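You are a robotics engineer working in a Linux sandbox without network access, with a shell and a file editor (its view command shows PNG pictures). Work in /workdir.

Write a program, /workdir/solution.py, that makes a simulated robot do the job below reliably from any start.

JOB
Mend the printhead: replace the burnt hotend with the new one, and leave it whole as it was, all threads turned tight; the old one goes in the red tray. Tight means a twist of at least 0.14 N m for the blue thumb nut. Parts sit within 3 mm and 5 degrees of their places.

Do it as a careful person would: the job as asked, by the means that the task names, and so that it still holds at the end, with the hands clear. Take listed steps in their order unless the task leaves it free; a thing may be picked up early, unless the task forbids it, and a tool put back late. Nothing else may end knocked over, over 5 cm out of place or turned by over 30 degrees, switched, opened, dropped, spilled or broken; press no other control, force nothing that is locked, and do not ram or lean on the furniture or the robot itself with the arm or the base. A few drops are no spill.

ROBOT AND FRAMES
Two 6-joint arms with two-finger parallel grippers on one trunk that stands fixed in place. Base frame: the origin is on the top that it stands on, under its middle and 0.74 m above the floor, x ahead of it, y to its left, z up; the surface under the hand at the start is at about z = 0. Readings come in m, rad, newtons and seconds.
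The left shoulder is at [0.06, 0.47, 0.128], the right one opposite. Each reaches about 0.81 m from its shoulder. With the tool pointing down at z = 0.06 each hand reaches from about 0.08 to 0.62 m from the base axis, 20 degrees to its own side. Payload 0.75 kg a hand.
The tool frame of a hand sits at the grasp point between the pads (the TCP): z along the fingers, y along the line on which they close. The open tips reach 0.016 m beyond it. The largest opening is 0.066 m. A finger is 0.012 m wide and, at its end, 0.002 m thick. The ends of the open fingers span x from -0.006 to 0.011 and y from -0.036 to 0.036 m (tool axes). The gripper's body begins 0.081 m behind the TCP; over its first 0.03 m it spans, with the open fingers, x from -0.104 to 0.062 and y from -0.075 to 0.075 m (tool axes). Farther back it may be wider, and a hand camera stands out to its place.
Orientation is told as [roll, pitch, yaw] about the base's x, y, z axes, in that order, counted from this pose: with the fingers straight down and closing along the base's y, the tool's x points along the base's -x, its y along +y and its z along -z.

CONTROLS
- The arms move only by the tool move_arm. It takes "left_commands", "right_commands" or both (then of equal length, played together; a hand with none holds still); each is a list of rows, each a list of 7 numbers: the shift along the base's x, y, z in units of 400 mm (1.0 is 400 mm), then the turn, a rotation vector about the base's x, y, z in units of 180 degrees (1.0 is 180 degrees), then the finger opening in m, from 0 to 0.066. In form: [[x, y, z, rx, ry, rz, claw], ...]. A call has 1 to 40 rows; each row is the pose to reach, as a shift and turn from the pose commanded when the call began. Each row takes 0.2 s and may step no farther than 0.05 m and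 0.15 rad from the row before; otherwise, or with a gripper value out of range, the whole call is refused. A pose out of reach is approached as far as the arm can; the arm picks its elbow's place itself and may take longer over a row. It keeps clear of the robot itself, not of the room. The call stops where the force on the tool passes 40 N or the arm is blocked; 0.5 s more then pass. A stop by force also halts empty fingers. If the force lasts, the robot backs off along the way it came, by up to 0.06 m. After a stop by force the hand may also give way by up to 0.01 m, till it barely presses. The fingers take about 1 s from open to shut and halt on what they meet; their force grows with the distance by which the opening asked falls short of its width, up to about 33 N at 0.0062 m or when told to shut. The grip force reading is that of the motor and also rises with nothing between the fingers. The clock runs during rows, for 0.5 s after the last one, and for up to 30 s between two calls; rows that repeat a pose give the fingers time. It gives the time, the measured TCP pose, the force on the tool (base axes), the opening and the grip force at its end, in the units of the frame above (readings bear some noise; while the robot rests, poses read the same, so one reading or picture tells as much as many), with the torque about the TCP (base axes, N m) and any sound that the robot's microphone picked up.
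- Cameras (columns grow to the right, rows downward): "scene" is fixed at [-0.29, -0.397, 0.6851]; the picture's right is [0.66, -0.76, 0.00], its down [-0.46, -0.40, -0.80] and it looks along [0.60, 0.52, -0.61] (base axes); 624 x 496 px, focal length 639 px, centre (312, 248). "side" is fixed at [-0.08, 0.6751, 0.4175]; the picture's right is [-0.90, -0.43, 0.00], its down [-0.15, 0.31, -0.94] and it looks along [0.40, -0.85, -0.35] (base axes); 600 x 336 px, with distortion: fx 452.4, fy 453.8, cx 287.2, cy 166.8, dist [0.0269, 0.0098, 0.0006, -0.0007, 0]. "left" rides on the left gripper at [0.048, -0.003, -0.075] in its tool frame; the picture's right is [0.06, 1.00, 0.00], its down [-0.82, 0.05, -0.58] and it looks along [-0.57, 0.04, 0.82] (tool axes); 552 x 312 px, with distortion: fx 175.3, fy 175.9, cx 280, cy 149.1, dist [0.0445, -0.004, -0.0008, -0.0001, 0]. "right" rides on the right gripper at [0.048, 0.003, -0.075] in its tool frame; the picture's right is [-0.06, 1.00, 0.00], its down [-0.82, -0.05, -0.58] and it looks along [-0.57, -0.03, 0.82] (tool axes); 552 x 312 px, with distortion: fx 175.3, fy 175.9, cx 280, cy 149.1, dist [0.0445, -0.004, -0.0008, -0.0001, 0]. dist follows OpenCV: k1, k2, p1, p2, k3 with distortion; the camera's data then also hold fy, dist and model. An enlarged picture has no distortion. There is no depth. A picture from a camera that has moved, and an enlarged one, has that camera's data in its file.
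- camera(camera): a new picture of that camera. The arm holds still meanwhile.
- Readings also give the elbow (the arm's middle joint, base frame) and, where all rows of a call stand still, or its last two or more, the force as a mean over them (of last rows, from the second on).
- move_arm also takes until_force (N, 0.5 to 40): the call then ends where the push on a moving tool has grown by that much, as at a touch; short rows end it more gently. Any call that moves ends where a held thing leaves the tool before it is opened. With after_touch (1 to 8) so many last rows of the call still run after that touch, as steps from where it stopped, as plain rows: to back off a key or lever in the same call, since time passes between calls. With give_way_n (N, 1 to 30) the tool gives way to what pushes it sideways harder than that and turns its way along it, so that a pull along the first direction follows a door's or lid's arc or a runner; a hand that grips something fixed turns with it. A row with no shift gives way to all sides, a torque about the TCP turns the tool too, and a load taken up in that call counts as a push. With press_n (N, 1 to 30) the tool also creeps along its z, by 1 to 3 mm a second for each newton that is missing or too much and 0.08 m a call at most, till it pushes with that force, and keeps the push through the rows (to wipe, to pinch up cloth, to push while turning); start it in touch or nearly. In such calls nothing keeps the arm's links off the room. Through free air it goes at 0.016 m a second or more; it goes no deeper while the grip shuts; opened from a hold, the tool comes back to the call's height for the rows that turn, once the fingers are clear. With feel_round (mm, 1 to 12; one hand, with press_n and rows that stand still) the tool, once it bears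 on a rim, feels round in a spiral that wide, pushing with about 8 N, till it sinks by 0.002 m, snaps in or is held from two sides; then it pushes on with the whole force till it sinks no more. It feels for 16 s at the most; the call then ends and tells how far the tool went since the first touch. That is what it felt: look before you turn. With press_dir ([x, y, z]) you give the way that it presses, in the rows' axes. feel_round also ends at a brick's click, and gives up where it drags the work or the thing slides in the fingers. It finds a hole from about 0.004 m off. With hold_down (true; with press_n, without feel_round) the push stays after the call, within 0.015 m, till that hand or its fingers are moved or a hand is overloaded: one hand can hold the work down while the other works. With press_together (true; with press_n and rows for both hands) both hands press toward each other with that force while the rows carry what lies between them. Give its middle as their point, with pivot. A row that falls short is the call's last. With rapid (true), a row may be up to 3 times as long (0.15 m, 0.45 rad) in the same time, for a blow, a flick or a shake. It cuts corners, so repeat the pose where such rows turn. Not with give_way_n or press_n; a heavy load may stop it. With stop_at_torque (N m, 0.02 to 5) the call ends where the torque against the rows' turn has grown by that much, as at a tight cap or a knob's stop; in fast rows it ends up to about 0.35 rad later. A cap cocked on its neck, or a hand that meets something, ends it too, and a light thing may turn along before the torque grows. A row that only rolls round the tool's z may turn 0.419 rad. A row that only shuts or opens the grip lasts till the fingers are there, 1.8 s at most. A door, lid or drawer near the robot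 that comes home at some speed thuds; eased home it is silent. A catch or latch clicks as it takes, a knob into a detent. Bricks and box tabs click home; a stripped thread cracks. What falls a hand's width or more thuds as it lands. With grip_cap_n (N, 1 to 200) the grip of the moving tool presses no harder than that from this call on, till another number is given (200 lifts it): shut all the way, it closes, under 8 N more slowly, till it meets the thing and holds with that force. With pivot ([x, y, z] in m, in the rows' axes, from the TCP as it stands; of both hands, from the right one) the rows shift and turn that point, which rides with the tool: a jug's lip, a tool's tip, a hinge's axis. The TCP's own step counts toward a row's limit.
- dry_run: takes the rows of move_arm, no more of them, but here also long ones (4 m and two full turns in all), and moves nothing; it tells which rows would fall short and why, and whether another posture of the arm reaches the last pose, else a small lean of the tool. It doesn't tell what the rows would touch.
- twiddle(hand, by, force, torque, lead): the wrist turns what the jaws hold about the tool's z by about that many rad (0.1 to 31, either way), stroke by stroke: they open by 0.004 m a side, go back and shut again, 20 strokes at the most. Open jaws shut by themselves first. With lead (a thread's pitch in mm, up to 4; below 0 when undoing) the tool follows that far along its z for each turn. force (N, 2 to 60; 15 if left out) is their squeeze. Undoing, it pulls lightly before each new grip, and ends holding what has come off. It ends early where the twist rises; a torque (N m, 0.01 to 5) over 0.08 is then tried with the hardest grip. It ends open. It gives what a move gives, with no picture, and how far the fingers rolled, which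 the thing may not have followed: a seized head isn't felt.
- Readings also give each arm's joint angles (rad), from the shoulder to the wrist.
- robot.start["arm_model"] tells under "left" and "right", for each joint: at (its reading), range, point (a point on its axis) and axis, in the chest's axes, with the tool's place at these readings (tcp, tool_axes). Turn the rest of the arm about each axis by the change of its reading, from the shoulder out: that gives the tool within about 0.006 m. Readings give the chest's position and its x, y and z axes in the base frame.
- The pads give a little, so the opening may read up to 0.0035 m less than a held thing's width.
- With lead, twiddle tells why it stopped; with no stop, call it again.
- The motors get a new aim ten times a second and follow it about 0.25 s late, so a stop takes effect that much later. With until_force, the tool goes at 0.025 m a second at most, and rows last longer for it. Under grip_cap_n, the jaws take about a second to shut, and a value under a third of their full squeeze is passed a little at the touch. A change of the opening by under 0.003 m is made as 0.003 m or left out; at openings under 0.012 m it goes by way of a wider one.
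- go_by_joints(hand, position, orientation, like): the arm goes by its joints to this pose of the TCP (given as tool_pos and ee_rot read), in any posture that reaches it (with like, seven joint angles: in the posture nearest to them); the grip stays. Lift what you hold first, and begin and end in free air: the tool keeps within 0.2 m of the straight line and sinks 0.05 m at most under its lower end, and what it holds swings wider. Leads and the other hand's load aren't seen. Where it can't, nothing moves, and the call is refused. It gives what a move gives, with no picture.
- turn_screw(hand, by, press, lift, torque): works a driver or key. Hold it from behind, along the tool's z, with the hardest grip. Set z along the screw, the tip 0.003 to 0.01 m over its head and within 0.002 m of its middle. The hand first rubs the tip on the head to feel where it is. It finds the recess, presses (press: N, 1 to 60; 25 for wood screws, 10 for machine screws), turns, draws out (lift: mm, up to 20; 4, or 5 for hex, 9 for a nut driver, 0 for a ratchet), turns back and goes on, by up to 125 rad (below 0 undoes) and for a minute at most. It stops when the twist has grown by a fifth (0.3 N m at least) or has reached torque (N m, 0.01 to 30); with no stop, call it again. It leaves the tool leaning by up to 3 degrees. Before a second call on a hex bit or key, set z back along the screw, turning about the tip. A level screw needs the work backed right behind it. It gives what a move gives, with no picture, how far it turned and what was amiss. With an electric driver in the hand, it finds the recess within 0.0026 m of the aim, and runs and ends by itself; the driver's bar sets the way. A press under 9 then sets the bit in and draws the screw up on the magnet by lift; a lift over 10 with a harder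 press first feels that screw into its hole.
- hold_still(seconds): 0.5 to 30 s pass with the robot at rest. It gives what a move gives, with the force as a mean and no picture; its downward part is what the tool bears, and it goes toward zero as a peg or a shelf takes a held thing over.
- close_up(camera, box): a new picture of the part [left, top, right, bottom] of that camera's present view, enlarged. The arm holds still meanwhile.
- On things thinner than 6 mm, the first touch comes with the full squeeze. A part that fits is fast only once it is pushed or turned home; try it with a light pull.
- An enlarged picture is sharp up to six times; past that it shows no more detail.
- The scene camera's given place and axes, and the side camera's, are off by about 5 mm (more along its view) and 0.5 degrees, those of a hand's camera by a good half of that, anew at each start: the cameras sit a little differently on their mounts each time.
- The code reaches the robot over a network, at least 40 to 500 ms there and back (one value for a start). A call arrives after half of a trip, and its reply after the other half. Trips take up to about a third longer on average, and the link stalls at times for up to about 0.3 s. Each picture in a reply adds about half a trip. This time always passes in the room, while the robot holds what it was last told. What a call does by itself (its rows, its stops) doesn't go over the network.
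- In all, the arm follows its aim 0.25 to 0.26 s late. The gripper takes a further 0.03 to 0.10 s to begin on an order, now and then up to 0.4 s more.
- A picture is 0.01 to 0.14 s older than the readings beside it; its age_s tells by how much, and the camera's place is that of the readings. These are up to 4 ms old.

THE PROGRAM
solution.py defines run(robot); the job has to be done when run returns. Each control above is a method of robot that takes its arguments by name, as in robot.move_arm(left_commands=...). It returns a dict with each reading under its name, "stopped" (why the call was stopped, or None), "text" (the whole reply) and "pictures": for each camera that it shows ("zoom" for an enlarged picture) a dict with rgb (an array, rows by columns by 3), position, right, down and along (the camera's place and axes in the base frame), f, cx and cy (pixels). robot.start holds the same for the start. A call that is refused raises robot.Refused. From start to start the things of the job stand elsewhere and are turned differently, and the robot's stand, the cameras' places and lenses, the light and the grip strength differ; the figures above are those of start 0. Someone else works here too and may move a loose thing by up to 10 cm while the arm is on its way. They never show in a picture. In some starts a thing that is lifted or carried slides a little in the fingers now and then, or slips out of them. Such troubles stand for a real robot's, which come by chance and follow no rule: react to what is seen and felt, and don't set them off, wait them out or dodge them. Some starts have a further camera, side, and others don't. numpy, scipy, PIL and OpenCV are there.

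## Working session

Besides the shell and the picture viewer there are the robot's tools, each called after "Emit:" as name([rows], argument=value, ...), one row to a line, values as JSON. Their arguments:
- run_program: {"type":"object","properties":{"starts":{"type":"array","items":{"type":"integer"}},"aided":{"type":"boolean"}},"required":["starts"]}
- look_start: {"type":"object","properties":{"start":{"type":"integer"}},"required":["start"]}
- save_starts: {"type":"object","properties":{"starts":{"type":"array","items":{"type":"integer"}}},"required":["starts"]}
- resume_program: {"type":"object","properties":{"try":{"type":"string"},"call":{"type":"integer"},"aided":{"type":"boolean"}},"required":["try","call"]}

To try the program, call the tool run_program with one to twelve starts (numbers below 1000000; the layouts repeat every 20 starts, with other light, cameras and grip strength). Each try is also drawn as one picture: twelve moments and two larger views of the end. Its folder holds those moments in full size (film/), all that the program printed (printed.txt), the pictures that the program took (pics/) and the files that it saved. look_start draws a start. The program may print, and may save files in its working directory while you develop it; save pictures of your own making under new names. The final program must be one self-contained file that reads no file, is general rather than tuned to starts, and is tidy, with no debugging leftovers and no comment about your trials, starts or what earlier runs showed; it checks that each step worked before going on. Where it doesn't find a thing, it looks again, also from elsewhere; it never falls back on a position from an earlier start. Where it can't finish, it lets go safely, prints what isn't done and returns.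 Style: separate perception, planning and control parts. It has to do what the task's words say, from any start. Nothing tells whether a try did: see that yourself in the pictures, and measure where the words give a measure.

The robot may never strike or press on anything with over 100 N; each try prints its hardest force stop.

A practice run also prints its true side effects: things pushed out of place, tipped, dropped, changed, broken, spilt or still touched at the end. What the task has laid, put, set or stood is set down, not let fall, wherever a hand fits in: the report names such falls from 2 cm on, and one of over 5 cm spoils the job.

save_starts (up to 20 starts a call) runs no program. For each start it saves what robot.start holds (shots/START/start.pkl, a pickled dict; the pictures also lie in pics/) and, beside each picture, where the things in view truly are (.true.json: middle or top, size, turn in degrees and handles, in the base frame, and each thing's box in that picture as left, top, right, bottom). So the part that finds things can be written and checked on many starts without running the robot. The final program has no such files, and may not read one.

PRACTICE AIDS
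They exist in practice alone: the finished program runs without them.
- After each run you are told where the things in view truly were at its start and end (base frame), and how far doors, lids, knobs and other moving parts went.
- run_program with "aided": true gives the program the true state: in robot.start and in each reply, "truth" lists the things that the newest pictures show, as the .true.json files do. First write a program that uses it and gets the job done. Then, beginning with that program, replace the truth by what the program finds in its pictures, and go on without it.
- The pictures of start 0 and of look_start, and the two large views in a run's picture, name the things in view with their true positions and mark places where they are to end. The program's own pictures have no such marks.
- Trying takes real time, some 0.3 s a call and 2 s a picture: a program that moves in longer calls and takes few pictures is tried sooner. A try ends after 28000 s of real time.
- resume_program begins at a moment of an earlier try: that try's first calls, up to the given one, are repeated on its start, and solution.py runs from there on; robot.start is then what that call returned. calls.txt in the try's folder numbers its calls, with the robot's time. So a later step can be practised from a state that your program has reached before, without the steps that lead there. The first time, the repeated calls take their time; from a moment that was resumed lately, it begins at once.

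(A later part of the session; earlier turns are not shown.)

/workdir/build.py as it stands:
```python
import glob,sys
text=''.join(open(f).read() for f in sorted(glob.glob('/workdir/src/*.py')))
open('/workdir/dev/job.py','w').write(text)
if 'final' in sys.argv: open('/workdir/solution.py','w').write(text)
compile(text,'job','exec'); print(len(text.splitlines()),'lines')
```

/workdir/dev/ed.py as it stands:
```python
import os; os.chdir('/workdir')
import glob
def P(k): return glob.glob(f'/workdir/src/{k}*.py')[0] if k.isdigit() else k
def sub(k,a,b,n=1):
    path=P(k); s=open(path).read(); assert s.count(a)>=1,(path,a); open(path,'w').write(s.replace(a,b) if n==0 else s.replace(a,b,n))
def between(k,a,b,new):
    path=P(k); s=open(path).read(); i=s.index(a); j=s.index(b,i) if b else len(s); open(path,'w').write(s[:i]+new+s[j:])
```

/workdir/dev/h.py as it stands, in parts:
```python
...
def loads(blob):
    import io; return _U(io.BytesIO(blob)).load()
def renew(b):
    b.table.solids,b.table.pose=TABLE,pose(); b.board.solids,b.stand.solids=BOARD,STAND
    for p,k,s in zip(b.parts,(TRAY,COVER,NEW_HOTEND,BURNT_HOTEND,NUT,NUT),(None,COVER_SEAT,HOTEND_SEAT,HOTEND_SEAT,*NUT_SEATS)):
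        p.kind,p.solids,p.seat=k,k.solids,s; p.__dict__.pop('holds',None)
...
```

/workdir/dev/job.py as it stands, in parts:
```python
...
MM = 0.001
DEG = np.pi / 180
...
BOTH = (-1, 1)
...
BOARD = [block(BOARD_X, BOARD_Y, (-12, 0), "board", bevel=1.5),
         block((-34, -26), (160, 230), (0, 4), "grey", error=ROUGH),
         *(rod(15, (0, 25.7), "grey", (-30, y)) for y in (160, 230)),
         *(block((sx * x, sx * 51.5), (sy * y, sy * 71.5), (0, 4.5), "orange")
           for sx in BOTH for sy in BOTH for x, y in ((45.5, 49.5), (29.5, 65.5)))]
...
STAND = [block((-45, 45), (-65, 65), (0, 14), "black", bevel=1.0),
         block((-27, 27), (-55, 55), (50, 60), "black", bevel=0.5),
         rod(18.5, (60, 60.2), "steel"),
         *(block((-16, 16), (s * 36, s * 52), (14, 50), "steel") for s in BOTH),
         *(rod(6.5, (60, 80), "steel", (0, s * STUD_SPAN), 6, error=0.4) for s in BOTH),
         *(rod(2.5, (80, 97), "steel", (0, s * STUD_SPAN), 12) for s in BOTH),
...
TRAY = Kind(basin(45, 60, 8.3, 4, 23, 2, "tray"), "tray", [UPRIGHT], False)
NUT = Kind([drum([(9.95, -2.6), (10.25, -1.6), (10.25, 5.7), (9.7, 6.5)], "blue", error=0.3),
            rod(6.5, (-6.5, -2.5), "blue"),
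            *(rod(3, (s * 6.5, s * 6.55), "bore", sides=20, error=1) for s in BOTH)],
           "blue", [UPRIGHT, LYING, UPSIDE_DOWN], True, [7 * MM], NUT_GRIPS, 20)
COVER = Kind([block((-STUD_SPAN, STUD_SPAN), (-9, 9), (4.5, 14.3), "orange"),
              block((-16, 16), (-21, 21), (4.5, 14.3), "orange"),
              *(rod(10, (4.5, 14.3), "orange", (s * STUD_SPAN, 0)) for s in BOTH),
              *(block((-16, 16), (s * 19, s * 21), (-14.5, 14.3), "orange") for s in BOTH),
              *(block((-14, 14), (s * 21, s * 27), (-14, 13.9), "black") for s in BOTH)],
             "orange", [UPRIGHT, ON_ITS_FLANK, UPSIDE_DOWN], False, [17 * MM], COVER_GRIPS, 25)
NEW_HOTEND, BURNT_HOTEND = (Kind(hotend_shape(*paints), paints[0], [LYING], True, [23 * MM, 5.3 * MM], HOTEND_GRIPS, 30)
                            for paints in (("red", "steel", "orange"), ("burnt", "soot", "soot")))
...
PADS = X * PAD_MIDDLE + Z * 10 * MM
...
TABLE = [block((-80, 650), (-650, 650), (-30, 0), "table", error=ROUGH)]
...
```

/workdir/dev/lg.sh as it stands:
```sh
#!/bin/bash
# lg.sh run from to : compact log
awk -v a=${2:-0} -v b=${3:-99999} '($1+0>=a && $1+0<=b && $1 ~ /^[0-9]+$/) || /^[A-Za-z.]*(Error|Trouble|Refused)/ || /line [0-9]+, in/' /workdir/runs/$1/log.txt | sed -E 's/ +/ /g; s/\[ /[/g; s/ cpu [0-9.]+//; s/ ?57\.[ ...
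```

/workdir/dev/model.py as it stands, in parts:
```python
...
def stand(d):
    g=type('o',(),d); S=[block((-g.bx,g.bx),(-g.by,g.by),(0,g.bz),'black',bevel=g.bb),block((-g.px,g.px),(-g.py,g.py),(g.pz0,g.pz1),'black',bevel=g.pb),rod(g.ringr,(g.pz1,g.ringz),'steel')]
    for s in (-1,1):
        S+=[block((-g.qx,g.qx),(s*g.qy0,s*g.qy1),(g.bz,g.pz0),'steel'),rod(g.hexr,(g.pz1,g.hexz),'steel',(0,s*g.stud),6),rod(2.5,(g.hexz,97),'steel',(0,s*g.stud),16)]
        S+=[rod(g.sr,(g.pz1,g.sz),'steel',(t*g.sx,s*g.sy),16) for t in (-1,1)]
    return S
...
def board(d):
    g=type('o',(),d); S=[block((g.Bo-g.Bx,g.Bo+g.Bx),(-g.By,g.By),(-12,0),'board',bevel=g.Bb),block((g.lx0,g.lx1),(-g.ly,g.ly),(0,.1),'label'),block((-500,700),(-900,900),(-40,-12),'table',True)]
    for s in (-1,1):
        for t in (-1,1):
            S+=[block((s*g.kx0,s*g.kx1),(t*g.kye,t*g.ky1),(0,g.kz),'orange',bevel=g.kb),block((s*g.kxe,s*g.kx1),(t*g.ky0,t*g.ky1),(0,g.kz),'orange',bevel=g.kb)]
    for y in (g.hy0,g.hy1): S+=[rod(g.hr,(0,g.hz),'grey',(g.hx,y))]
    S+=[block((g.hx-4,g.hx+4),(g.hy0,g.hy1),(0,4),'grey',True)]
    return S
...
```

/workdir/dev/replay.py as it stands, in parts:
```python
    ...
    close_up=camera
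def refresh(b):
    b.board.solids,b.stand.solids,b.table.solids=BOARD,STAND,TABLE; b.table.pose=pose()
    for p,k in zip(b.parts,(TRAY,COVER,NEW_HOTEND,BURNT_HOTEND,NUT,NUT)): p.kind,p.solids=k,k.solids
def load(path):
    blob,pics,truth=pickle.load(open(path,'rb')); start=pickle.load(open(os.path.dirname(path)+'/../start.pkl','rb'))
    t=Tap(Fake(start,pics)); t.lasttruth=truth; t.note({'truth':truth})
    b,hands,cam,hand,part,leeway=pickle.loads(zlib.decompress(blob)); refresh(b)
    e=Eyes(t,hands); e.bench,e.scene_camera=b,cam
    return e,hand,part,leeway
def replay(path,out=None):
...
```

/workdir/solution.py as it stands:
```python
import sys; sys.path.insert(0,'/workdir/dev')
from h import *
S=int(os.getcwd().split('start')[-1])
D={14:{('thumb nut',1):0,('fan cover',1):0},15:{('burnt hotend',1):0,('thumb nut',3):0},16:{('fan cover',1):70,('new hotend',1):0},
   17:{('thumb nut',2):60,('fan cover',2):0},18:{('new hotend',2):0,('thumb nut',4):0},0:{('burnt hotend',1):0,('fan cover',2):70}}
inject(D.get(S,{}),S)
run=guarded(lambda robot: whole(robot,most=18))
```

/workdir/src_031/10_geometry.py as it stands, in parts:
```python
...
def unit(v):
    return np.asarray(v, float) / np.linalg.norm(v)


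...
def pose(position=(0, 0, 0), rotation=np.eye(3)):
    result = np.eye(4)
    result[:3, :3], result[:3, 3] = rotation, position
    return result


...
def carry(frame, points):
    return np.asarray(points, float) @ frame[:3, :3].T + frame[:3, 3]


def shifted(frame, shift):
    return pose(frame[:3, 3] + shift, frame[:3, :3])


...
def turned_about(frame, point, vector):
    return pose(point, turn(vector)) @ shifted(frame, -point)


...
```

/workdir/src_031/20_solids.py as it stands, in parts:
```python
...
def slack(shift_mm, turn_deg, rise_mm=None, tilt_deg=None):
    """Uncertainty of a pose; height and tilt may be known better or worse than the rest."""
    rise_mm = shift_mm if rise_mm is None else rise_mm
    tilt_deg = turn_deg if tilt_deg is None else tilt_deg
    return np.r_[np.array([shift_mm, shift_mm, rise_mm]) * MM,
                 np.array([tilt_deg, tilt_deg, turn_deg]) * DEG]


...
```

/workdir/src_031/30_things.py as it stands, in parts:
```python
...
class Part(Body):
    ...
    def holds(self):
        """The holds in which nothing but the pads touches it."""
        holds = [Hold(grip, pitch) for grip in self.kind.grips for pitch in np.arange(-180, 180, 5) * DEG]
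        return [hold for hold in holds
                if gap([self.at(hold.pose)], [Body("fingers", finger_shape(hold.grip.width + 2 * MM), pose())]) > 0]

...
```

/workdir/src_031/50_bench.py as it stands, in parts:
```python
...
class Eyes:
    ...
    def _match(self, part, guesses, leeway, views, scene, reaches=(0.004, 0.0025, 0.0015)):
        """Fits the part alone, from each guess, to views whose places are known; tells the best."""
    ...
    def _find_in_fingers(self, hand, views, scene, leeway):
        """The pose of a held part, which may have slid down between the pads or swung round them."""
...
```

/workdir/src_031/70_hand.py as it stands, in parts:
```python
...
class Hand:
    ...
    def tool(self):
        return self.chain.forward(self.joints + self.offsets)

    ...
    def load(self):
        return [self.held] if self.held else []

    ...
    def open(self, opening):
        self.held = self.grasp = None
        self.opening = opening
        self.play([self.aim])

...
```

```bash
cd /workdir; cat src/80*.py src/90*.py
```

```text
# ======================================================================================
# Control, part 2: handling parts
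# ======================================================================================

FINE = slack(0.6, 0.8, 1.3)
COARSE = slack(1.5, 1.5, 1.5)
FULL_ROLL = 2.95
HARDEST_GRIP = 200
TIGHT = 0.14
EMPTY = 8 * MM


class Worker:
    """Picks and puts, with a look before and after each contact."""

    def __init__(self, robot):
        self.hands = left, right = Hand(robot, "left"), Hand(robot, "right")
        left.partner, right.partner = right, left
        self.eyes = Eyes(robot, self.hands)
        self.bench = self.planner = None

    def get_ready(self):
        for hand in self.hands:
            hand.jump(hand.chain.forward(hand.parking))
        self.bench = self.eyes.survey()
        self.planner = Planner(self.bench, self.hands, self.eyes.scene_camera[:3, 3])

    def holder(self, part):
        return next((hand for hand in self.hands if hand.held is part), None)

    # ---- knowing where things are

    def park(self, hand):
        parking = hand.chain.forward(hand.parking)
        if np.linalg.norm((hand.tool - parking)[:3, 3]) > 0.04:
            hand.follow(self.planner.route(hand, parking))
        if not hand.aim_known:
            hand.jump(parking)

    def withdraw(self, hand):
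        """Parks an empty hand; one with a load only rises over all things."""
        if not hand.held:
            return self.park(hand)
        hand.move(shifted(hand.tool, Z * max(CRUISING_HEIGHT - hand.bottom(hand.tool), 0)), stride=0.008, free=False)
        if not hand.aim_known:
            hand.jump(hand.tool)

    def knows(self, part):
        return part in self.bench.bodies or self.holder(part) is not None

    def take_stock(self, built_in_too=False):
        """With both hands out of the way, makes sure where each part is."""
        bench = self.bench
        for hand in self.hands:
            self.withdraw(hand)
        for part in bench.loose + bench.built_in * built_in_too:
            if not self.eyes.still_there(part):
                bench.remove(part)
        for part in bench.parts:
            if not (self.knows(part) or self.seek(part) or part is bench.burnt):
                raise Trouble(f"the {part.name} is not in sight")

    def seek(self, part):
        """Looks for a lost part with the scene camera, then from above with each hand's."""
        if self.eyes.find_seated(part):
            return True
        for _ in range(2):
            if self.eyes.find(part, self.eyes.shoot(self.eyes.scene_view())):
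                return True
            for hand in self.hands:
                self.park(hand)
        for hand in self.hands:
            for lookout in self.planner.lookouts(hand):
                if not (hand.held or self.knows(part)):
                    self.travel(hand, lookout)
                    self.glance(hand)
                    self.eyes.find(part, self.eyes.shoot(self.eyes.hand_view(hand)))
            self.park(hand)
        self.eyes.refuted.clear()
        return self.knows(part)

    # ---- moving by sight

    def travel(self, hand, target):
        self.park(hand.partner)
        if not hand.calibrated:
            self.calibrate(hand)
        hand.follow(self.planner.route(hand, target))

    def calibrate(self, hand):
        """Learns the hand's camera and its joints' offsets from high over the board."""
        opening, hand.opening = hand.opening, 0.045
        over = self.bench.stand.position + hand.outward * 0.13 + [0.03, 0, 0.16]
        hand.follow(self.planner.route(hand, pose(over, FINGERS_DOWN)))
        self.eyes.calibrate(hand)
        self.eyes.look(hand)
        hand.opening = opening

    def glance(self, hand, *part_and_leeway):
        """A look that the work can do without; tells whether all showed as expected."""
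        try:
            self.eyes.look(hand, *part_and_leeway)
        except Trouble:
            return False
        return True

    def align(self, hand, target, looks=3):
        """Looks at the held part and steers in turn, till a look finds the hand at target()."""
        for _ in range(looks):
            self.eyes.look(hand, hand.held)
            if within(hand.tool, target(), 1.3 * FINE):
                return
            hand.steer(target(), FINE)

    # ---- taking

    def reach_for(self, hand, part, tool, opening):
        """Brings the open fingers round a part; tool is their pose for it as it is now believed."""
        planned, pads = part.pose, carry(tool, PADS)
        leeway = BUILT_IN if part in self.bench.built_in else LEANING

        def over(height):
            if angle_between(planned[:3, 2], part.axis) > 30 * DEG:
                raise Trouble(f"the {part.name} does not lie as it seemed to")
            swivelled = turned_about(tool, pads, Z * step_between(planned, part.pose)[5])
            return shifted(swivelled, carry(part.pose @ inverse(planned), pads) - pads + Z * height)

        hand.opening = opening
        self.travel(hand, over(0.045))
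        if not self.glance(hand, part, leeway):
            if part in self.bench.loose:
                self.eyes.find_again(hand, part)
            raise Trouble(f"the {part.name} is not where it was expected")
        hand.move(over(0.035), over(0.005), stride=0.008)
        self.eyes.look(hand, part, leeway)
        hand.steer(over(0), COARSE)

    def grip(self, hand, part, width, force=None):
        opening = hand.opening
        hand.shut(force or part.kind.squeeze)
        if abs(hand.width - width + 1 * MM) > 2.5 * MM:
            hand.open(opening)
            raise Trouble(f"the fingers did not close on the {part.name}")

    def lift(self, hand, part):
        """Takes up a gripped part and sees how it sits in the fingers."""
        height = part.kind.entries[0] + 0.015 if part in self.bench.built_in else 0.02
        hand.take(part)
        self.bench.remove(part)
        hand.move(shifted(hand.tool, Z * height), stride=0.006, free=False)
        self.eyes.look(hand, part)

    def pick(self, part, places, in_line=False, grace=0):
        """Takes a part up in a way that suits one of the places; tells the hand, if there is a way."""
        plan = self.planner.transfer(part, part.pose, places, in_line, grace=grace)
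        if plan.hand:
            try:
                self.reach_for(plan.hand, part, plan.tool, plan.opening)
                self.grip(plan.hand, part, plan.width)
                self.lift(plan.hand, part)
            except Trouble:
                self.planner.failed.append(plan.tool)
                raise
        return plan.hand

    def fetch(self, part, places, in_line=False):
        """Gets a part into a hand so that it can go to one of places(); lays it anew if need be."""
        for _ in range(6):
            if not self.knows(part):
                raise Trouble(f"the {part.name} is not in sight")
            hand = self.holder(part) or self.pick(part, places(), in_line)
            if hand and (hand.holds_in_line or not in_line) and self.planner.place_for_load(hand, places()) is not None:
                return hand
            self.lay_anew(part, places(), in_line)
            self.take_stock()
        raise Trouble(f"the {part.name} can't be taken in a way that suits")

    def lay_anew(self, part, goals=(), in_line=False):
        """Puts a part on the board in the handiest way that can be reached from how it is now."""
        for rank in range(len(part.kind.rests)):
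            places = self.planner.stopovers(part, rank, goals, in_line)
            hand = self.holder(part) or self.pick(part, places) or self.pick(part, places, grace=1)
            if hand and self.planner.place_for_load(hand, places) is not None:
                return self.set_down(hand, self.bench.board, places)
        raise Trouble(f"neither hand can move the {part.name}")

    # ---- putting

    def bring_over(self, hand, base, places, height):
        """Carries the held part to that height over the best of the places; tells the way down."""
        part = hand.held
        frame = self.planner.place_for_load(hand, places)
        if frame is None:
            raise Trouble(f"the {part.name} can't be put down as it is held")
        seat, grasp = inverse(base.pose) @ frame, hand.grasp

        def aim(rise):
            if hand.width < EMPTY:
                raise Trouble(f"the {part.name} slipped out")
            if not within(grasp, hand.grasp, slack(5, 10)):
                raise Trouble(f"the {part.name} slid in the fingers")
            return shifted(base.pose @ seat @ inverse(hand.grasp), Z * rise)

        def over(rise):
            twist = step_between(base.pose @ seat, part.pose)[5] if part.stands_round(frame) else 0
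            return turned_about(aim(rise), (base.pose @ seat)[:3, 3], Z * twist)

        self.travel(hand, aim(height + 0.022))
        self.glance(hand, part)
        hand.move(over(height + 0.012), over(height), stride=0.006)
        return over

    def release(self, hand, group):
        """Opens the fingers and takes them away upward."""
        group.append(hand.held)
        hand.open(opening_for(hand.width))
        hand.move(shifted(hand.tool, Z * 0.035), stride=0.008)

    def set_down(self, hand, base, places):
        part = hand.held
        over = self.bring_over(hand, base, places, 0.03)
        if base in self.bench.loose and not self.eyes.still_there(base):
            raise Trouble(f"the {base.name} is not where it was expected")
        for height, stride in ((0.006, 0.006), (-0.002, 0.002)):
            hand.move(over(height), stride=stride, free=height > 0)
            self.glance(hand, part)
        self.release(hand, self.bench.loose)
        self.glance(hand, part, LEANING)

    def put_aside(self, part):
        def places():
            return self.planner.free_places(part, UPRIGHT)

        if part in self.bench.nuts and part in self.bench.built_in:
            self.unscrew(part)
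        self.set_down(self.fetch(part, places), self.bench.board, places())

    def scrap(self, part):
        def places():
            return self.planner.tray_places(part)

        self.set_down(self.fetch(part, places), self.bench.tray, places())

    def ease_past(self, hand, over, entry, passed):
        """Lowers the held part past a rim; till passed(), circles it on the rim under a light push."""
        part = hand.held
        for _ in range(3):
            hand.move(over(entry + 3 * MM), stride=0.003, free=False)
            self.align(hand, lambda: over(entry + 3 * MM))
            for radius in np.array([0, 1.2, 2, 3]) * MM:
                pushed = over(entry - 5 * MM)
                circle = [shifted(pushed, turn(Z * angle) @ X * radius) for angle in YAWS[::2].tolist() * 2 if radius]
                hand.move(*circle, pushed, stride=0.004 if radius else 0.002, free=False)
                self.eyes.look(hand, part)
                if passed():
                    return
        raise Trouble(f"the {part.name} catches on its way in")

    def push_home(self, hand, over):
        part = hand.held
        for push in np.array([3, 5, 8]) * MM:
            hand.move(over(-push), stride=0.002, free=False)
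            self.eyes.look(hand, part)
            if self.bench.rise(part) < SEATED:
                return
        raise Trouble(f"the {part.name} does not go home")

    def bring_to_seat(self, part, height, in_line=False):
        """Fetches a part to that height over where it meets the printhead; tells the hand and the way down."""
        def seat():
            return [(0, self.bench.seat(part))]

        hand = self.fetch(part, seat, in_line)
        return hand, self.bring_over(hand, self.bench.stand, seat(), part.kind.entries[0] + height)

    def build_in(self, part):
        hand, over = self.bring_to_seat(part, 0.012)
        self.eyes.look(hand, part)
        for entry in part.kind.entries:
            self.ease_past(hand, over, entry, lambda: self.bench.rise(part) < entry - 2.5 * MM)
        self.push_home(hand, over)
        self.release(hand, self.bench.built_in)
        self.eyes.look(hand, part, BUILT_IN)

    # ---- the thumb nuts

    def centre_on(self, hand, nut):
        """Sets the open fingers round a nut on its stud, whatever the wrist's roll."""
        self.eyes.look(hand, nut, BUILT_IN)
        tool = pose(nut.position, self.bench.stand.pose[:3, :3]) @ inverse(Hold(NUT_GRIP, 0).pose)
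        hand.steer(turned_about(tool, nut.position, Z * step_between(tool, hand.tool)[5]), slack(1, 1, 1.3))

    def reach_for_nut(self, nut, roll):
        """Brings the better placed hand round a nut on its stud, with the wrist at that roll."""
        frame = pose(nut.position, self.bench.stand.pose[:3, :3])
        hand, tool = self.planner.transfer(nut, frame, [(0, frame)], in_line=True)[1:3]
        if hand is None:
            raise Trouble("neither hand reaches the thumb nut")
        twist = 0.9 * roll - hand.roll_sign * hand.chain.posture(tool)[5]
        self.reach_for(hand, nut, turned_about(tool, nut.position, Z * twist), opening_for(NUT_GRIP.width))
        hand.roll_to(roll)
        return hand

    def unscrew(self, nut):
        """Turns a nut off its stud, stroke by stroke, and takes it up."""
        hand = self.reach_for_nut(nut, -FULL_ROLL)
        for _ in range(14):
            self.centre_on(hand, nut)
            height = self.bench.rise(nut)
            self.grip(hand, nut, NUT_GRIP.width)
            hand.roll_to(FULL_ROLL)
            if height > 5 * MM and self.comes_off(hand, nut):
                return self.lift(hand, nut)
            hand.open(opening_for(NUT_GRIP.width))
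            hand.roll_to(-FULL_ROLL)
        raise Trouble("the thumb nut does not come off")

    def comes_off(self, hand, nut):
        """Pulls lightly at a gripped nut, and sees whether it follows."""
        self.eyes.look(hand, nut, BUILT_IN)
        before, start = self.bench.rise(nut), hand.tool
        hand.move(shifted(start, Z * 4 * MM), free=False)
        self.eyes.look(hand, nut, BUILT_IN)
        if self.bench.rise(nut) > before + 1.2 * MM:
            return True
        hand.move(start, free=False)
        return False

    def start_thread(self, nut):
        """Sets a nut on its stud and gives it a first turn under a light push; tells the hand."""
        def on_stud(play):
            return self.bench.off_centre(nut) < play and self.bench.rise(nut) < entry + 0.3 * MM

        (hand, over), entry = self.bring_to_seat(nut, 0.009, in_line=True), nut.kind.entries[0]
        for _ in range(4):
            hand.roll_to(FULL_ROLL)
            self.eyes.look(hand, nut)
            self.ease_past(hand, over, entry, lambda: on_stud(1 * MM))
            hand.roll_to(-FULL_ROLL)
            self.eyes.look(hand, nut)
            if on_stud(1.6 * MM):
                hand.open(opening_for(NUT_GRIP.width))
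                self.bench.built_in.append(nut)
                return hand
            hand.move(shifted(hand.tool, Z * 0.012), free=False)
        raise Trouble("the thumb nut does not stay on its stud")

    def screw_on(self, nut):
        """Runs a nut down its stud, till two strokes in a row have found it tight."""
        hand = self.reach_for_nut(nut, FULL_ROLL) if nut in self.bench.built_in else self.start_thread(nut)
        tight_strokes = 0
        for stroke in range(15):
            hand.roll_to(FULL_ROLL)
            self.centre_on(hand, nut)
            near_seat = self.bench.rise(nut) < 2.2 * MM
            self.grip(hand, nut, NUT_GRIP.width, HARDEST_GRIP if near_seat else nut.kind.squeeze)
            if stroke >= 3 and self.bench.rise(nut) > 5.3 * MM and self.comes_off(hand, nut):
                self.lift(hand, nut)
                raise Trouble("the thumb nut did not take its thread")
            twist = self.wind(hand, 0.12 if tight_strokes else 0.25 if near_seat else 1.5)
            hand.open(opening_for(NUT_GRIP.width))
            tight_strokes = tight_strokes + 1 if near_seat and twist > 1.1 * TIGHT else 0
            if tight_strokes == 2:
                return self.bench.tight.append(nut)
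        raise Trouble("the thumb nut does not get tight")

    @staticmethod
    def wind(hand, step):
        """One clockwise stroke in steps, till the twist is ample or the fingers slip; tells the twist."""
        twists = [0]
        for roll in np.linspace(FULL_ROLL, -FULL_ROLL, round(2 * FULL_ROLL / step) + 1)[1:]:
            hand.roll_to(roll)
            twists.append(hand.twist)
            if twists[-1] > 1.6 * TIGHT or min(twists[-1 - round(0.5 / step):]) > 0.75 * TIGHT:
                break
        return max(twists)

    # ---- getting out of trouble

    def back_off(self, hand):
        """Takes a hand up and away, with its load; one that can't be made out is laid down."""
        if hand.held and hand.width < EMPTY:
            hand.held = None
        if not hand.held and hand.opening == 0:
            hand.open(opening_for(hand.width))
        self.withdraw(hand)
        if hand.held and not self.glance(hand, hand.held):
            self.lay_anew(hand.held)

    def recover(self):
        for hand in self.hands:
            self.back_off(hand)
        self.eyes.resurvey()

    def let_go(self):
        """Sets down what is held, where that can still be done, and takes the hands away."""
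        for hand in self.hands:
            with contextlib.suppress(Trouble):
                if hand.held:
                    self.lay_anew(hand.held)
            with contextlib.suppress(Trouble):
                self.back_off(hand)


# ======================================================================================
# The job
# ======================================================================================

Step = namedtuple("Step", "words action part")
MOST_STEPS = 32


def steps_left(worker):
    """The steps still to take, in their order, as follows from the bench."""
    bench = worker.bench
    in_the_way = [] if bench.seated(bench.new) else [*bench.nuts, bench.cover]
    if not in_the_way and not bench.seated(bench.cover):
        in_the_way = bench.nuts
    steps = [*(Step("take off the {}", worker.put_aside, part) for part in in_the_way if part not in bench.loose),
             *(Step("lay the {} in the tray", worker.scrap, part) for part in [bench.burnt] if not bench.in_tray(part)),
             *(Step("fit the {}", worker.build_in, part) for part in (bench.new, bench.cover) if not bench.seated(part)),
             *(Step("screw a {} tight", worker.screw_on, nut) for nut in bench.nuts if nut not in bench.tight)]
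    return sorted(steps, key=lambda step: not worker.knows(step.part))


def work(worker):
    """Takes step after step; tells whether a last look at every part found none left."""
    troubled = False
    for _ in range(MOST_STEPS):
        try:
            if worker.bench is None:
                worker.get_ready()
            elif troubled:
                worker.recover()
            worker.take_stock(built_in_too=troubled or not steps_left(worker))
            steps, troubled = steps_left(worker), False
            if not steps:
                return True
            steps[0].action(steps[0].part)
        except Trouble as trouble:
            print(f"Trouble: {trouble}.")
            troubled = True
    return False


def run(robot):
    worker = Worker(robot)
    if work(worker):
        print("The hotend is replaced, the cover is on and both nuts are tight.")
    elif worker.bench is None:
        print("Nothing is done: the printhead was not found.")
    else:
        worker.let_go()
        print("Not done:", "; ".join(step.words.format(step.part.name) for step in steps_left(worker)) or "the last check")
```

```bash
cd /workdir/dev; python3 - <<'E'
from ed import *
sub('dev/replay.py',"""def refresh(b):
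    b.board.solids,b.stand.solids,b.table.solids=BOARD,STAND,TABLE; b.table.pose=pose()
    for p,k in zip(b.parts,(TRAY,COVER,NEW_HOTEND,BURNT_HOTEND,NUT,NUT)): p.kind,p.solids=k,k.solids
""","")
sub('dev/replay.py',"pickle.loads(zlib.decompress(blob)); refresh(b)","h.loads(zlib.decompress(blob)); h.renew(b)")
E
cd /workdir; python3 build.py; cd dev; export OMP_NUM_THREADS=1 OPENBLAS_NUM_THREADS=1; ls ../runs | tail -20; python3 replay.py -o ../runs/031_start14/looks/0292.pkl ../runs/031_start18/looks/0689.pkl ../runs/030_start10/looks/0443.pkl ../runs/031_start16/looks/0265.pkl; du -sh ../runs; df -h /workdir | tail -1
```

```text
1971 lines
028_start4
028_start5
028_start7
029_start13
030_start10
030_start12
030_start13
030_start3
030_start4
030_start5
030_start8
030_start9
031_start0
031_start10
031_start14
031_start15
031_start16
031_start17
031_start18
031_start5
031_start14/0292 (276, 300) corr 0.7 | new hotend [(2, 60), (0, 0)] [-59.4 177.7 5.9] z[17.1 8.2 -54.1] T[-55 186 30] y136 t88 3.3s 
031_start18/0689 (132, 179) corr 0.5 | thumb nut [(69, 98), (28, 59)] [18.6 179. 55.1] z[-1.8 1.6 57.3] T[19 178 57] y-156 t62 0.9s 
030_start10/0443 (184, 196) corr 0.8 | new hotend [(50, 71), (36, 45)] [-66.2 119.8 28.8] z[32.9 46.9 0.2] T[-65 120 29] y148 t90 0.6s 
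031_start16/0265 (31, 73) corr 10.9 | fan cover [(310, 318), (6, 270)] [-166. -147.4 66. ] z[-0.2 0.3 57.3] T[-160 -149 54] y-29 t0 6.5s 
13G	../runs
/dev/vda        252G   14G   68G  17% /
```

```bash
cd /workdir/dev; python3 - <<'E'
from ed import *
between('50',"    def _find_in_fingers",None,'''    def _find_in_fingers(self, hand, views, scene, leeway):
        """The pose of a held part, which may have slid down between the pads, swung round them or be askew."""
        part, closing, pads = hand.held, hand.tool[:3, 1], carry(hand.tool, PADS)
        slides = [unit(closing * closing[2] - Z) * depth * MM for depth in (0, 5, 10)]
        shifts = [*slides, *(s * part.axis * 5 * MM for s in BOTH)]
        best = self._match(part, [shifted(part.pose, shift) for shift in shifts], leeway, views, scene)
        if best.holds(0.78):
            return best.pose
        turns = [*(closing * angle for angle in np.arange(-90, 91, 15) * DEG),
                 *(np.cross(closing, part.axis) * s * angle * DEG for angle in (15, 30) for s in BOTH)]
        guesses = [shifted(turned_about(part.pose, pads, vector), slide) for vector in turns for slide in slides]
        other = self._match(part, guesses, slack(4, 10), views, scene, (0.007, 0.004, 0.0025, 0.0015))
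        return other.pose if other.merit > best.merit + 8 * best.holds(0.55) else best.pose
''')
E
cd /workdir; python3 build.py; cd dev; export OMP_NUM_THREADS=1 OPENBLAS_NUM_THREADS=1; python3 replay.py -o ../runs/031_start14/looks/0292.pkl ../runs/031_start18/looks/0689.pkl ../runs/030_start10/looks/0443.pkl ../runs/031_start16/looks/0265.pkl; ./lg.sh 031_start14 240 330
```

```text
1973 lines
031_start14/0292 (273, 293) corr 0.7 | new hotend [(4, 131), (0, 0)] [-50.7 177.8 28.9] z[53.3 20.7 2.8] T[-55 186 30] y136 t88 3.8s 
031_start18/0689 (130, 179) corr 0.5 | thumb nut [(92, 92), (39, 58)] [19.7 178.3 56.8] z[-43.7 25.6 26.7] T[19 178 57] y-156 t62 4.7s 
030_start10/0443 (184, 196) corr 0.8 | new hotend [(50, 71), (36, 45)] [-66.2 119.8 28.8] z[32.9 46.9 0.2] T[-65 120 29] y148 t90 0.5s 
031_start16/0265 (34, 73) corr 10.7 | fan cover [(310, 318), (6, 268)] [-165.8 -147.9 65.3] z[-0.3 0.1 57.3] T[-160 -149 54] y-29 t0 7.6s 
 242 412 r (454/502) corr 0.4 | burnt hotend [(47/45)/(59/35)] at [0.1 -0.1 62.8] z[-0.1 -0.1] T[0 0 62] y-90 t0 tool [35.6 -0.4 44. ] w36.0
 246 416 r (358/425) corr 0.3 | burnt hotend [(30/25)/(59/35)] at [0. -0.1 62.6] z[-0. -0.] T[0 0 62] y-90 t0 tool [12.2 0. 21.8] w36.0
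 252 422 r (321/348) corr 0.9 | burnt hotend [(63/46)/(69/47)] at [-0.8 -2.4 92.3] z[0.9 0.2] T[-1 -2 92] y-90 t1 tool [9.3 0. 16.6] w20.3
 256 433 r (74/74) corr 5.3 | burnt hotend [(111/78)/(73/47)] at [-12.6 -205.2 71.2] z[0.6 -57.3 1. ] T[-12 -205 71] y6 t89 tool [8.8 0.1 17.2] w20.3
 262 439 r (51/67) corr 2.8 | burnt hotend [(73/79)/(47/47)] at [-15.1 -206.1 18.9] z[0.2 -57.3 0.4] T[-14 -205 19] y3 t90 tool [8.8 0. 17.1] w20.3
 266 443 r (54/54) corr 1.0 | burnt hotend [(74/81)/(47/47)] at [-15.2 -204.8 15.1] z[0.2 -57.3 -0.2] T[-15 -204 15] y0 t90 tool [8.7 -0. 17.2] w20.3
 271 448 r (62/62) corr 2.0 | burnt hotend [(68/88)/(73/65)] at [-15.6 -204.9 14.8] z[0.5 -57.3 0.1] T[-15 -204 15] y1 t90 tool [-17.9 -0.7 42.2] w34.5
 278 456 == build_in new hotend
 278 456 <reach> left new hotend lean 0 wrist az -160 cam up open 48
 282 484 l (311/330) corr 2.3 | new hotend [(122/126)/(31/37)] at [-54.8 184.3 10. ] z[35.8 44.8 -0. ] T[-56 185 11] y142 t90 tool [18.7 -7.6 52.3] w48.4
 286 488 l (269/307) corr 0.4 | new hotend [(141/146)/(0/0)] at [-54.9 184.2 10.1] z[35.7 44.8 -0. ] T[-56 185 11] y142 t90 tool [18.5 -9.7 15.3] w48.4
 292 494 l (276/300) corr 0.7 | new hotend [(2/60)/(0/0)] at [-59.4 177.7 5.9] z[17.1 8.2 -54.1] T[-55 186 30] y136 t88 tool [16.2 -0.7 32.8] w16.8
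 292 494 TROUBLE neither hand can move the new hotend
 296 504 TROUBLE the new hotend is not where it was expected
 296 504 l (314/367) corr 1.1 | new hotend [(4/136)/(0/0)] at [-61.5 182.2 151. ] z[16.9 8.5 -54.1] T[-57 189 174] y136 t88 tool [15.8 -1.4 32. ] w16.8
 296 504 TROUBLE neither hand can move the new hotend
 300 516 TROUBLE the new hotend is not where it was expected
 300 516 l (294/352) corr 0.6 | new hotend [(5/133)/(0/0)] at [-61.3 181.9 154.2] z[17.2 8. -54.1] T[-58 190 178] y136 t88 tool [16.3 -0.1 32.7] w16.8
 300 516 TROUBLE neither hand can move the new hotend
 304 528 TROUBLE the new hotend is not where it was expected
 304 528 l (303/371) corr 0.1 | new hotend [(3/138)/(0/0)] at [-62. 183.5 154.3] z[17.1 8.1 -54.1] T[-58 191 178] y135 t88 tool [16.3 -0.8 32.6] w16.8
 304 528 TROUBLE neither hand can move the new hotend
 308 540 TROUBLE the new hotend is not where it was expected
 308 540 l (306/375) corr 0.2 | new hotend [(3/141)/(0/0)] at [-62.8 184. 153.8] z[17.1 8. -54.1] T[-59 192 178] y135 t88 tool [16.2 -0.5 32.8] w16.8
 308 540 TROUBLE neither hand can move the new hotend
 312 552 TROUBLE the new hotend is not where it was expected
 312 552 l (310/375) corr 0.2 | new hotend [(2/136)/(0/0)] at [-63.1 185.1 153.4] z[17.1 8.2 -54.1] T[-59 192 177] y135 t88 tool [16.4 -0.9 32.9] w16.8
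 312 552 TROUBLE neither hand can move the new hotend
 316 564 TROUBLE the new hotend is not where it was expected
 316 564 l (299/349) corr 0.2 | new hotend [(8/128)/(0/0)] at [-63.6 185.9 153.3] z[17.1 8.2 -54.1] T[-60 193 177] y135 t88 tool [16.3 -0.8 32.6] w16.8
 316 564 TROUBLE neither hand can move the new hotend
 320 577 TROUBLE the new hotend is not where it was expected
 320 577 l (290/338) corr 0.2 | new hotend [(2/134)/(0/0)] at [-63.8 186.5 153.2] z[17.1 8.3 -54.1] T[-60 194 177] y135 t88 tool [16.4 -0.7 32.6] w16.8
 320 577 TROUBLE neither hand can move the new hotend
 324 588 TROUBLE the new hotend is not where it was expected
 324 588 l (298/364) corr 0.1 | new hotend [(4/140)/(0/0)] at [-64.3 187.2 152.8] z[17.1 8.4 -54.1] T[-60 194 176] y134 t88 tool [16.3 -0.7 32.8] w16.8
 324 588 TROUBLE neither hand can move the new hotend
 328 600 TROUBLE the new hotend is not where it was expected
 328 600 l (304/362) corr 0.5 | new hotend [(2/136)/(0/0)] at [-65. 187.6 152.3] z[17. 8.4 -54.1] T[-61 195 176] y134 t89 tool [15.9 -0.3 32.9] w16.8
 328 600 TROUBLE neither hand can move the new hotend
```

View /workdir/view/r0292.jpg

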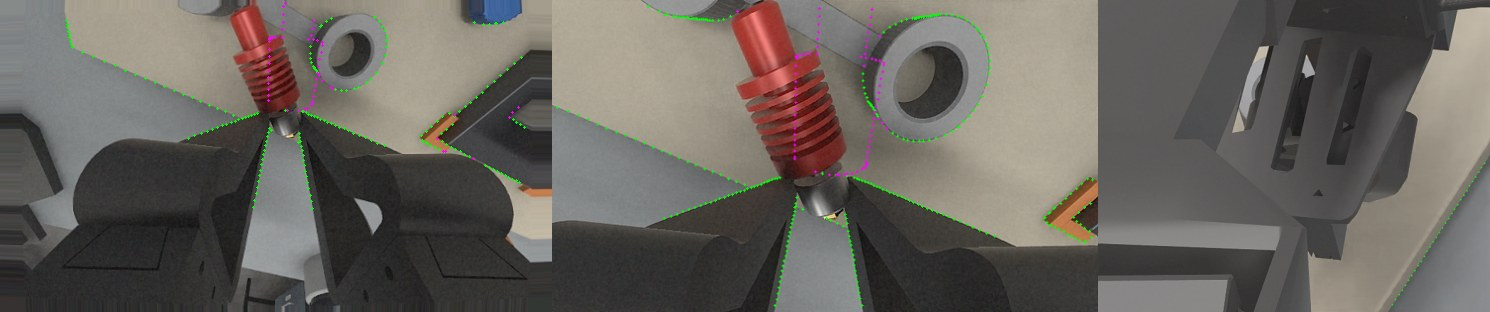

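View /workdir/view/r0265.jpg

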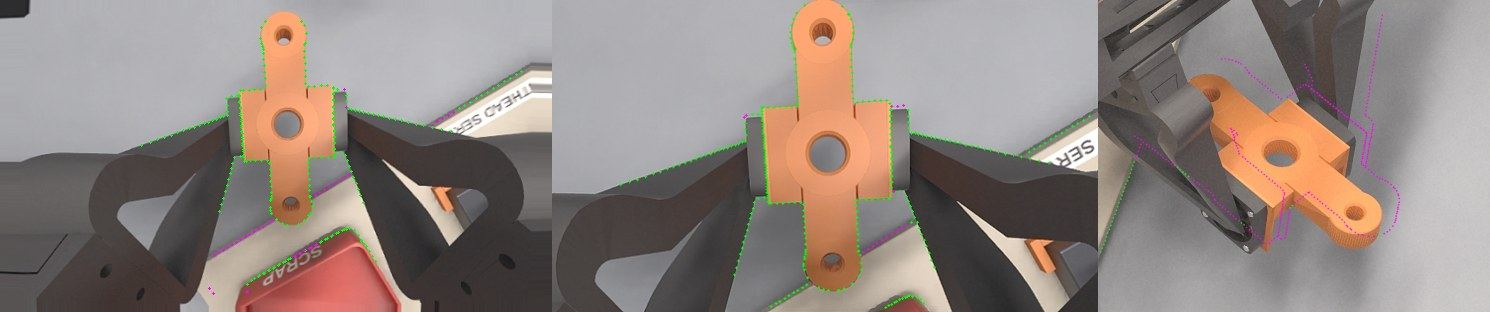

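```bash
cd /workdir; python3 - <<'E'
import json,glob,numpy as np
for s in range(20):
    fs=glob.glob(f'shots/{s}/pics/*scene*.true.json') or glob.glob(f'shots/{s}/*scene*.true.json')
    t=json.load(open(fs[0])); t=t if isinstance(t,list) else t.get('things',t)
    d={x['name']:x for x in t}
    st=np.array(d['printhead']['centre'])
    out=[]
    for k,v in d.items():
        if 'leaflet' in k or 'cloth' in k or k not in ('printhead','thumb nut','fan cover','new hotend','burnt hotend') and 'tray' not in k and 'nut' not in k:
            c=np.array(v.get('centre',v.get('top')))
            out.append(f"{k[:9]} {((c-st*[1,1,0])*1000).round().astype(int).tolist()} {(np.array(v['size'])*1000).round().astype(int).tolist()} y{v.get('yaw',0):.0f}")
    print(s,' | '.join(out))
E
```

```text
Traceback (most recent call last):
  File "<stdin>", line 11, in <module>
KeyError: 'size'
```

View /workdir/start0/pics/000_scene.png

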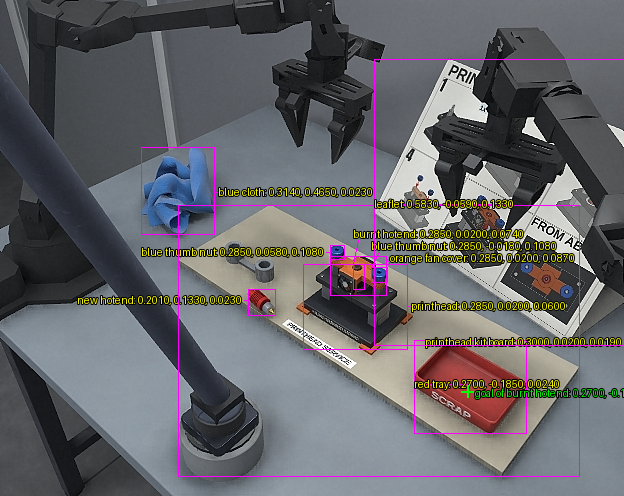

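```bash
cd /workdir; python3 - <<'E'
import json,glob,numpy as np
for s in range(20):
    fs=glob.glob(f'shots/{s}/pics/*scene*.true.json') or glob.glob(f'shots/{s}/*scene*.true.json')
    t=json.load(open(fs[0])); t=t if isinstance(t,list) else t.get('things',t)
    d={x['name']:x for x in t}
    if s==0: print(list(d), d['leaflet'])
    st=np.array(d['printhead']['centre'])
    out=[]
    for k,v in d.items():
        if 'leaflet' in k or 'cloth' in k :
            c=np.array(v.get('centre',v.get('top')))
            sz=[v[q] for q in v if 'size' in q or 'extent' in q]
            out.append(f"{k[:9]} {((c-st*[1,1,0])*1000).round().astype(int).tolist()} {sz} y{v.get('yaw',0):.0f}")
    print(s,' | '.join(out))
E
```

```text
['new hotend', 'orange fan cover', 'blue thumb nut', 'burnt hotend', 'head scrap', 'red tray', 'printhead', 'printhead kit board', 'leaflet', 'blue cloth'] {'name': 'leaflet', 'centre': [0.583, -0.059, 0.133], 'size': [0.42, 0.193, 0.265], 'yaw': -101.0, 'tilt': 0, 'foot_top_z': [0.0, 0.265], 'box': [374, 59, 624, 345]}
0 leaflet [298, -79, 133] [[0.42, 0.193, 0.265]] y-101 | blue clot [29, 445, 23] [] y0
1 leaflet [311, -84, 133] [[0.42, 0.193, 0.265]] y-87 | blue clot [29, 445, 23] [] y0
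2 leaflet [285, -65, 133] [[0.42, 0.193, 0.265]] y-77 | blue clot [29, 445, 23] [] y0
3 leaflet [271, 54, 133] [[0.42, 0.193, 0.265]] y-88 | blue clot [29, 445, 23] [] y0
4 leaflet [289, -115, 133] [[0.42, 0.193, 0.265]] y-88 | blue clot [29, 445, 23] [] y0
5 leaflet [280, -18, 133] [[0.42, 0.193, 0.265]] y-99 | blue clot [29, 445, 23] [] y0
6 leaflet [291, -128, 133] [[0.42, 0.193, 0.265]] y-99 | blue clot [29, 445, 23] [] y0
7 leaflet [293, 53, 133] [[0.42, 0.193, 0.265]] y-82 | blue clot [29, 445, 23] [] y0
8 leaflet [296, 1, 133] [[0.42, 0.193, 0.265]] y-83 | blue clot [29, 445, 23] [] y0
9 leaflet [290, -59, 133] [[0.42, 0.193, 0.265]] y-86 | blue clot [29, 445, 23] [] y0
10 leaflet [272, -63, 133] [[0.42, 0.193, 0.265]] y-93
11 leaflet [280, -90, 133] [[0.42, 0.193, 0.265]] y-90 | blue clot [29, 445, 23] [] y0
12 leaflet [318, -65, 133] [[0.42, 0.193, 0.265]] y-88 | blue clot [29, 445, 23] [] y0
13 leaflet [295, -9, 133] [[0.42, 0.193, 0.265]] y-95 | blue clot [29, 445, 23] [] y0
14 leaflet [314, -95, 133] [[0.42, 0.193, 0.265]] y-84 | blue clot [29, 445, 23] [] y0
15 leaflet [262, -8, 133] [[0.42, 0.193, 0.265]] y-88 | blue clot [29, 445, 23] [] y0
16 blue clot [29, 445, 23] [] y0 | leaflet [313, -109, 133] [[0.42, 0.193, 0.265]] y-87
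17 leaflet [285, 1, 133] [[0.42, 0.193, 0.265]] y-82 | blue clot [29, 445, 23] [] y0
18 leaflet [289, 52, 133] [[0.42, 0.193, 0.265]] y-96 | blue clot [29, 445, 23] [] y0
19 leaflet [306, -97, 133] [[0.42, 0.193, 0.265]] y-91 | blue clot [29, 445, 23] [] y0
```

```bash
cd /workdir; cat > dev/t41.py <<'E'
import pickle,glob,numpy as np,sys,os
for f in sorted(sum((glob.glob(f'/workdir/runs/{r}_*/log.pkl') for r in sys.argv[1:]),[])):
    L=pickle.load(open(f,'rb')); S=pickle.load(open(f.replace('log.pkl','start.pkl'),'rb'))
    if not S.get('truth'): continue
    st=np.array([t for t in S['truth'] if t['name']=='printhead'][0]['centre'])*[1,1,0]
    last={}; out=[]
    def note(n,tr,r):
        for t in tr:
            if t['name'] not in ('new hotend','orange fan cover','burnt hotend','red tray','blue thumb nut'): continue
            c=np.array(t['centre']); k=t['name']
            near=min(np.linalg.norm(c-np.array(r[s+'_tool_pos'])) for s in ('left','right'))
            if k=='blue thumb nut':
                continue
            if k in last and np.linalg.norm(c-last[k][0])>0.008 and c[2]<0.04 and last[k][0][2]<0.04 and last[k][1]>0.035 and near>0.035:
                out.append(f"{n}:{k[:9]} {((last[k][0]-st)*1000).round().astype(int).tolist()}->{((c-st)*1000).round().astype(int).tolist()}")
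            last[k]=(c,near)
    note(0,S['truth'],S); h0=((last['new hotend'][0]-st)*1000).round().astype(int).tolist() if 'new hotend' in last else None
    for n,name,k,r in L:
        if r.get('truth') and 'left_tool_pos' in r: note(n,r['truth'],r)
    print(f.split('/')[-2],h0,' | '.join(out).replace(', ',','))
E
python3 dev/t41.py 027 028 030 031; grep -h "<gone>" runs/0{28,30,31}_*/log.txt | wc -l; cat runs/031_start16/printed.txt | tail -20
```

```text
027_start0 [-84, 113, 23] 315:new hoten [-81,113,23]->[-36,108,23]
027_start11 [-159, 8, 11] 
027_start2 [-28, -93, 25] 
027_start6 [-45, 197, 25] 380:new hoten [74,215,23]->[32,264,23]
028_start1 [-13, -114, 23] 
028_start12 [-137, 173, 11] 
028_start13 [-207, 211, 11] 
028_start19 [-131, 47, 11] 
028_start3 [-55, 177, 23] 
028_start4 [-65, 106, 23] 
028_start5 [-14, 127, 23] 
028_start7 [-16, -116, 23] 
030_start10 [-61, 153, 23] 291:new hoten [-60,155,23]->[-34,103,23]
030_start12 [-137, 173, 11] 
030_start13 [-207, 211, 11] 
030_start3 [-55, 177, 23] 
030_start4 [-65, 106, 23] 
030_start5 [-14, 127, 23] 383:new hoten [-5,107,23]->[4,106,23] | 387:new hoten [4,106,23]->[62,104,23]
030_start8 [-78, 187, 23] 
030_start9 [-89, 110, 23] 
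031_start0 [-84, 113, 23] 
031_start10 [-61, 153, 23] 
031_start14 [-57, 186, 23] 
031_start15 [-20, -99, 23] 282:new hoten [-17,-98,23]->[-34,-92,23]
031_start16 [-68, 151, 23] 
031_start17 [-7, 189, 24] 
031_start18 [-24, 129, 23] 
031_start5 [-14, 127, 23] 
38
Trouble: injected drop.
Trouble: injected drop.
Trouble: the arm stopped: stopped in row 2 (left hand): the force on the tool passed its limit at 51 N (the readings are from after the stop); the commanded pose is now the measured one.
The hotend is replaced, the cover is on and both nuts are tight.
```

```bash
cd /workdir; for d in runs/0{27,28,30,31}_*; do echo "$(basename $d): $(grep -h -E "<gone>|TROUBLE" $d/log.txt | sed -E 's/^ *([0-9]+) +[0-9]+ /\1 /; s/TROUBLE //; s/the //g; s/is not where it was expected/!exp/; s/thumb //' | cut -c1-40 | head -9 | tr '\n' ';')"; done
```

```text
027_start0: 295 burnt hotend !exp;304 <gone> burnt hotend;318 new hotend !exp;323 <gone> new hotend;470 new hotend catches on its way in;729 neither hand can move nut;
027_start11: 385 new hotend !exp;389 new hotend !exp;392 new hotend !exp;395 new hotend !exp;
027_start2: 299 burnt hotend !exp;308 <gone> burnt hotend;
027_start6: 300 burnt hotend !exp;309 <gone> burnt hotend;319 burnt hotend !exp;328 <gone> burnt hotend;383 new hotend !exp;392 <gone> new hotend;
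028_start1: 530 nut slid in fingers;587 arm stopped: stopped in row 2 (left ;
028_start12: 296 burnt hotend !exp;303 <gone> burnt hotend;348 burnt hotend is not in sight;393 <gone> burnt hotend;463 <gone> burnt hotend;569 <gone> burnt hotend;585 neither hand can move burnt hotend;592 <gone> burnt hotend;614 <gone> burnt hotend;
028_start13: 287 burnt hotend !exp;294 <gone> burnt hotend;309 neither hand can move burnt hotend;317 <gone> burnt hotend;338 <gone> burnt hotend;375 arm stopped: out of reach;385 <gone> burnt hotend;406 <gone> burnt hotend;421 neither hand can move burnt hotend;
028_start19: 533 nut !exp;542 <gone> nut;853 arm stopped: stopped in row 4 (left ;
028_start3: 300 neither hand can move new hotend;314 neither hand can move new hotend;328 neither hand can move new hotend;342 neither hand can move new hotend;356 neither hand can move new hotend;370 neither hand can move new hotend;384 neither hand can move new hotend;398 neither hand can move new hotend;
028_start4: 240 neither hand can move fan cover;252 neither hand can move fan cover;264 neither hand can move fan cover;276 neither hand can move fan cover;288 neither hand can move fan cover;300 neither hand can move fan cover;312 neither hand can move fan cover;324 neither hand can move fan cover;
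028_start5: 212 neither hand can move fan cover;224 neither hand can move fan cover;236 neither hand can move fan cover;248 neither hand can move fan cover;260 neither hand can move fan cover;272 neither hand can move fan cover;284 neither hand can move fan cover;296 neither hand can move fan cover;
028_start7: 292 burnt hotend !exp;299 <gone> burnt hotend;348 burnt hotend is not in sight;
030_start10: 294 new hotend !exp;299 <gone> new hotend;317 fingers did not close on new hotend;337 fingers did not close on new hotend;358 fingers did not close on new hotend;379 fingers did not close on new hotend;400 fingers did not close on new hotend;420 fingers did not close on new hotend;447 new hotend slid in fingers;
030_start12: 
030_start13: 
030_start3: 
030_start4: 436 fan cover does not go home;
030_start5: 386 new hotend !exp;395 <gone> new hotend;454 arm stopped: stopped in row 6 (left ;472 new hotend !exp;485 new hotend !exp;498 new hotend !exp;511 new hotend !exp;524 new hotend !exp;537 new hotend !exp;
030_start8: 
030_start9: 310 burnt hotend !exp;317 <gone> burnt hotend;
031_start0: 274 injected drop;417 arm stopped: out of reach;420 injected drop;485 nut !exp;486 nut !exp;
031_start10: 578 nut !exp;580 nut !exp;
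031_start14: 93 injected drop;226 injected drop;292 neither hand can move new hotend;296 new hotend !exp;296 neither hand can move new hotend;300 new hotend !exp;300 neither hand can move new hotend;304 new hotend !exp;304 neither hand can move new hotend;
031_start15: 283 injected drop;289 <gone> new hotend;524 injected drop;560 nut is not in sight;590 nut is not in sight;619 nut is not in sight;648 nut is not in sight;678 nut is not in sight;707 nut is not in sight;
031_start16: 246 a pose is out of reach;249 injected drop;343 injected drop;364 arm stopped: stopped in row 2 (left ;
031_start17: 231 a pose is out of reach;234 injected drop;460 injected drop;
031_start18: 337 injected drop;659 injected drop;703 nut !exp;707 <gone> nut;
031_start5: 
```

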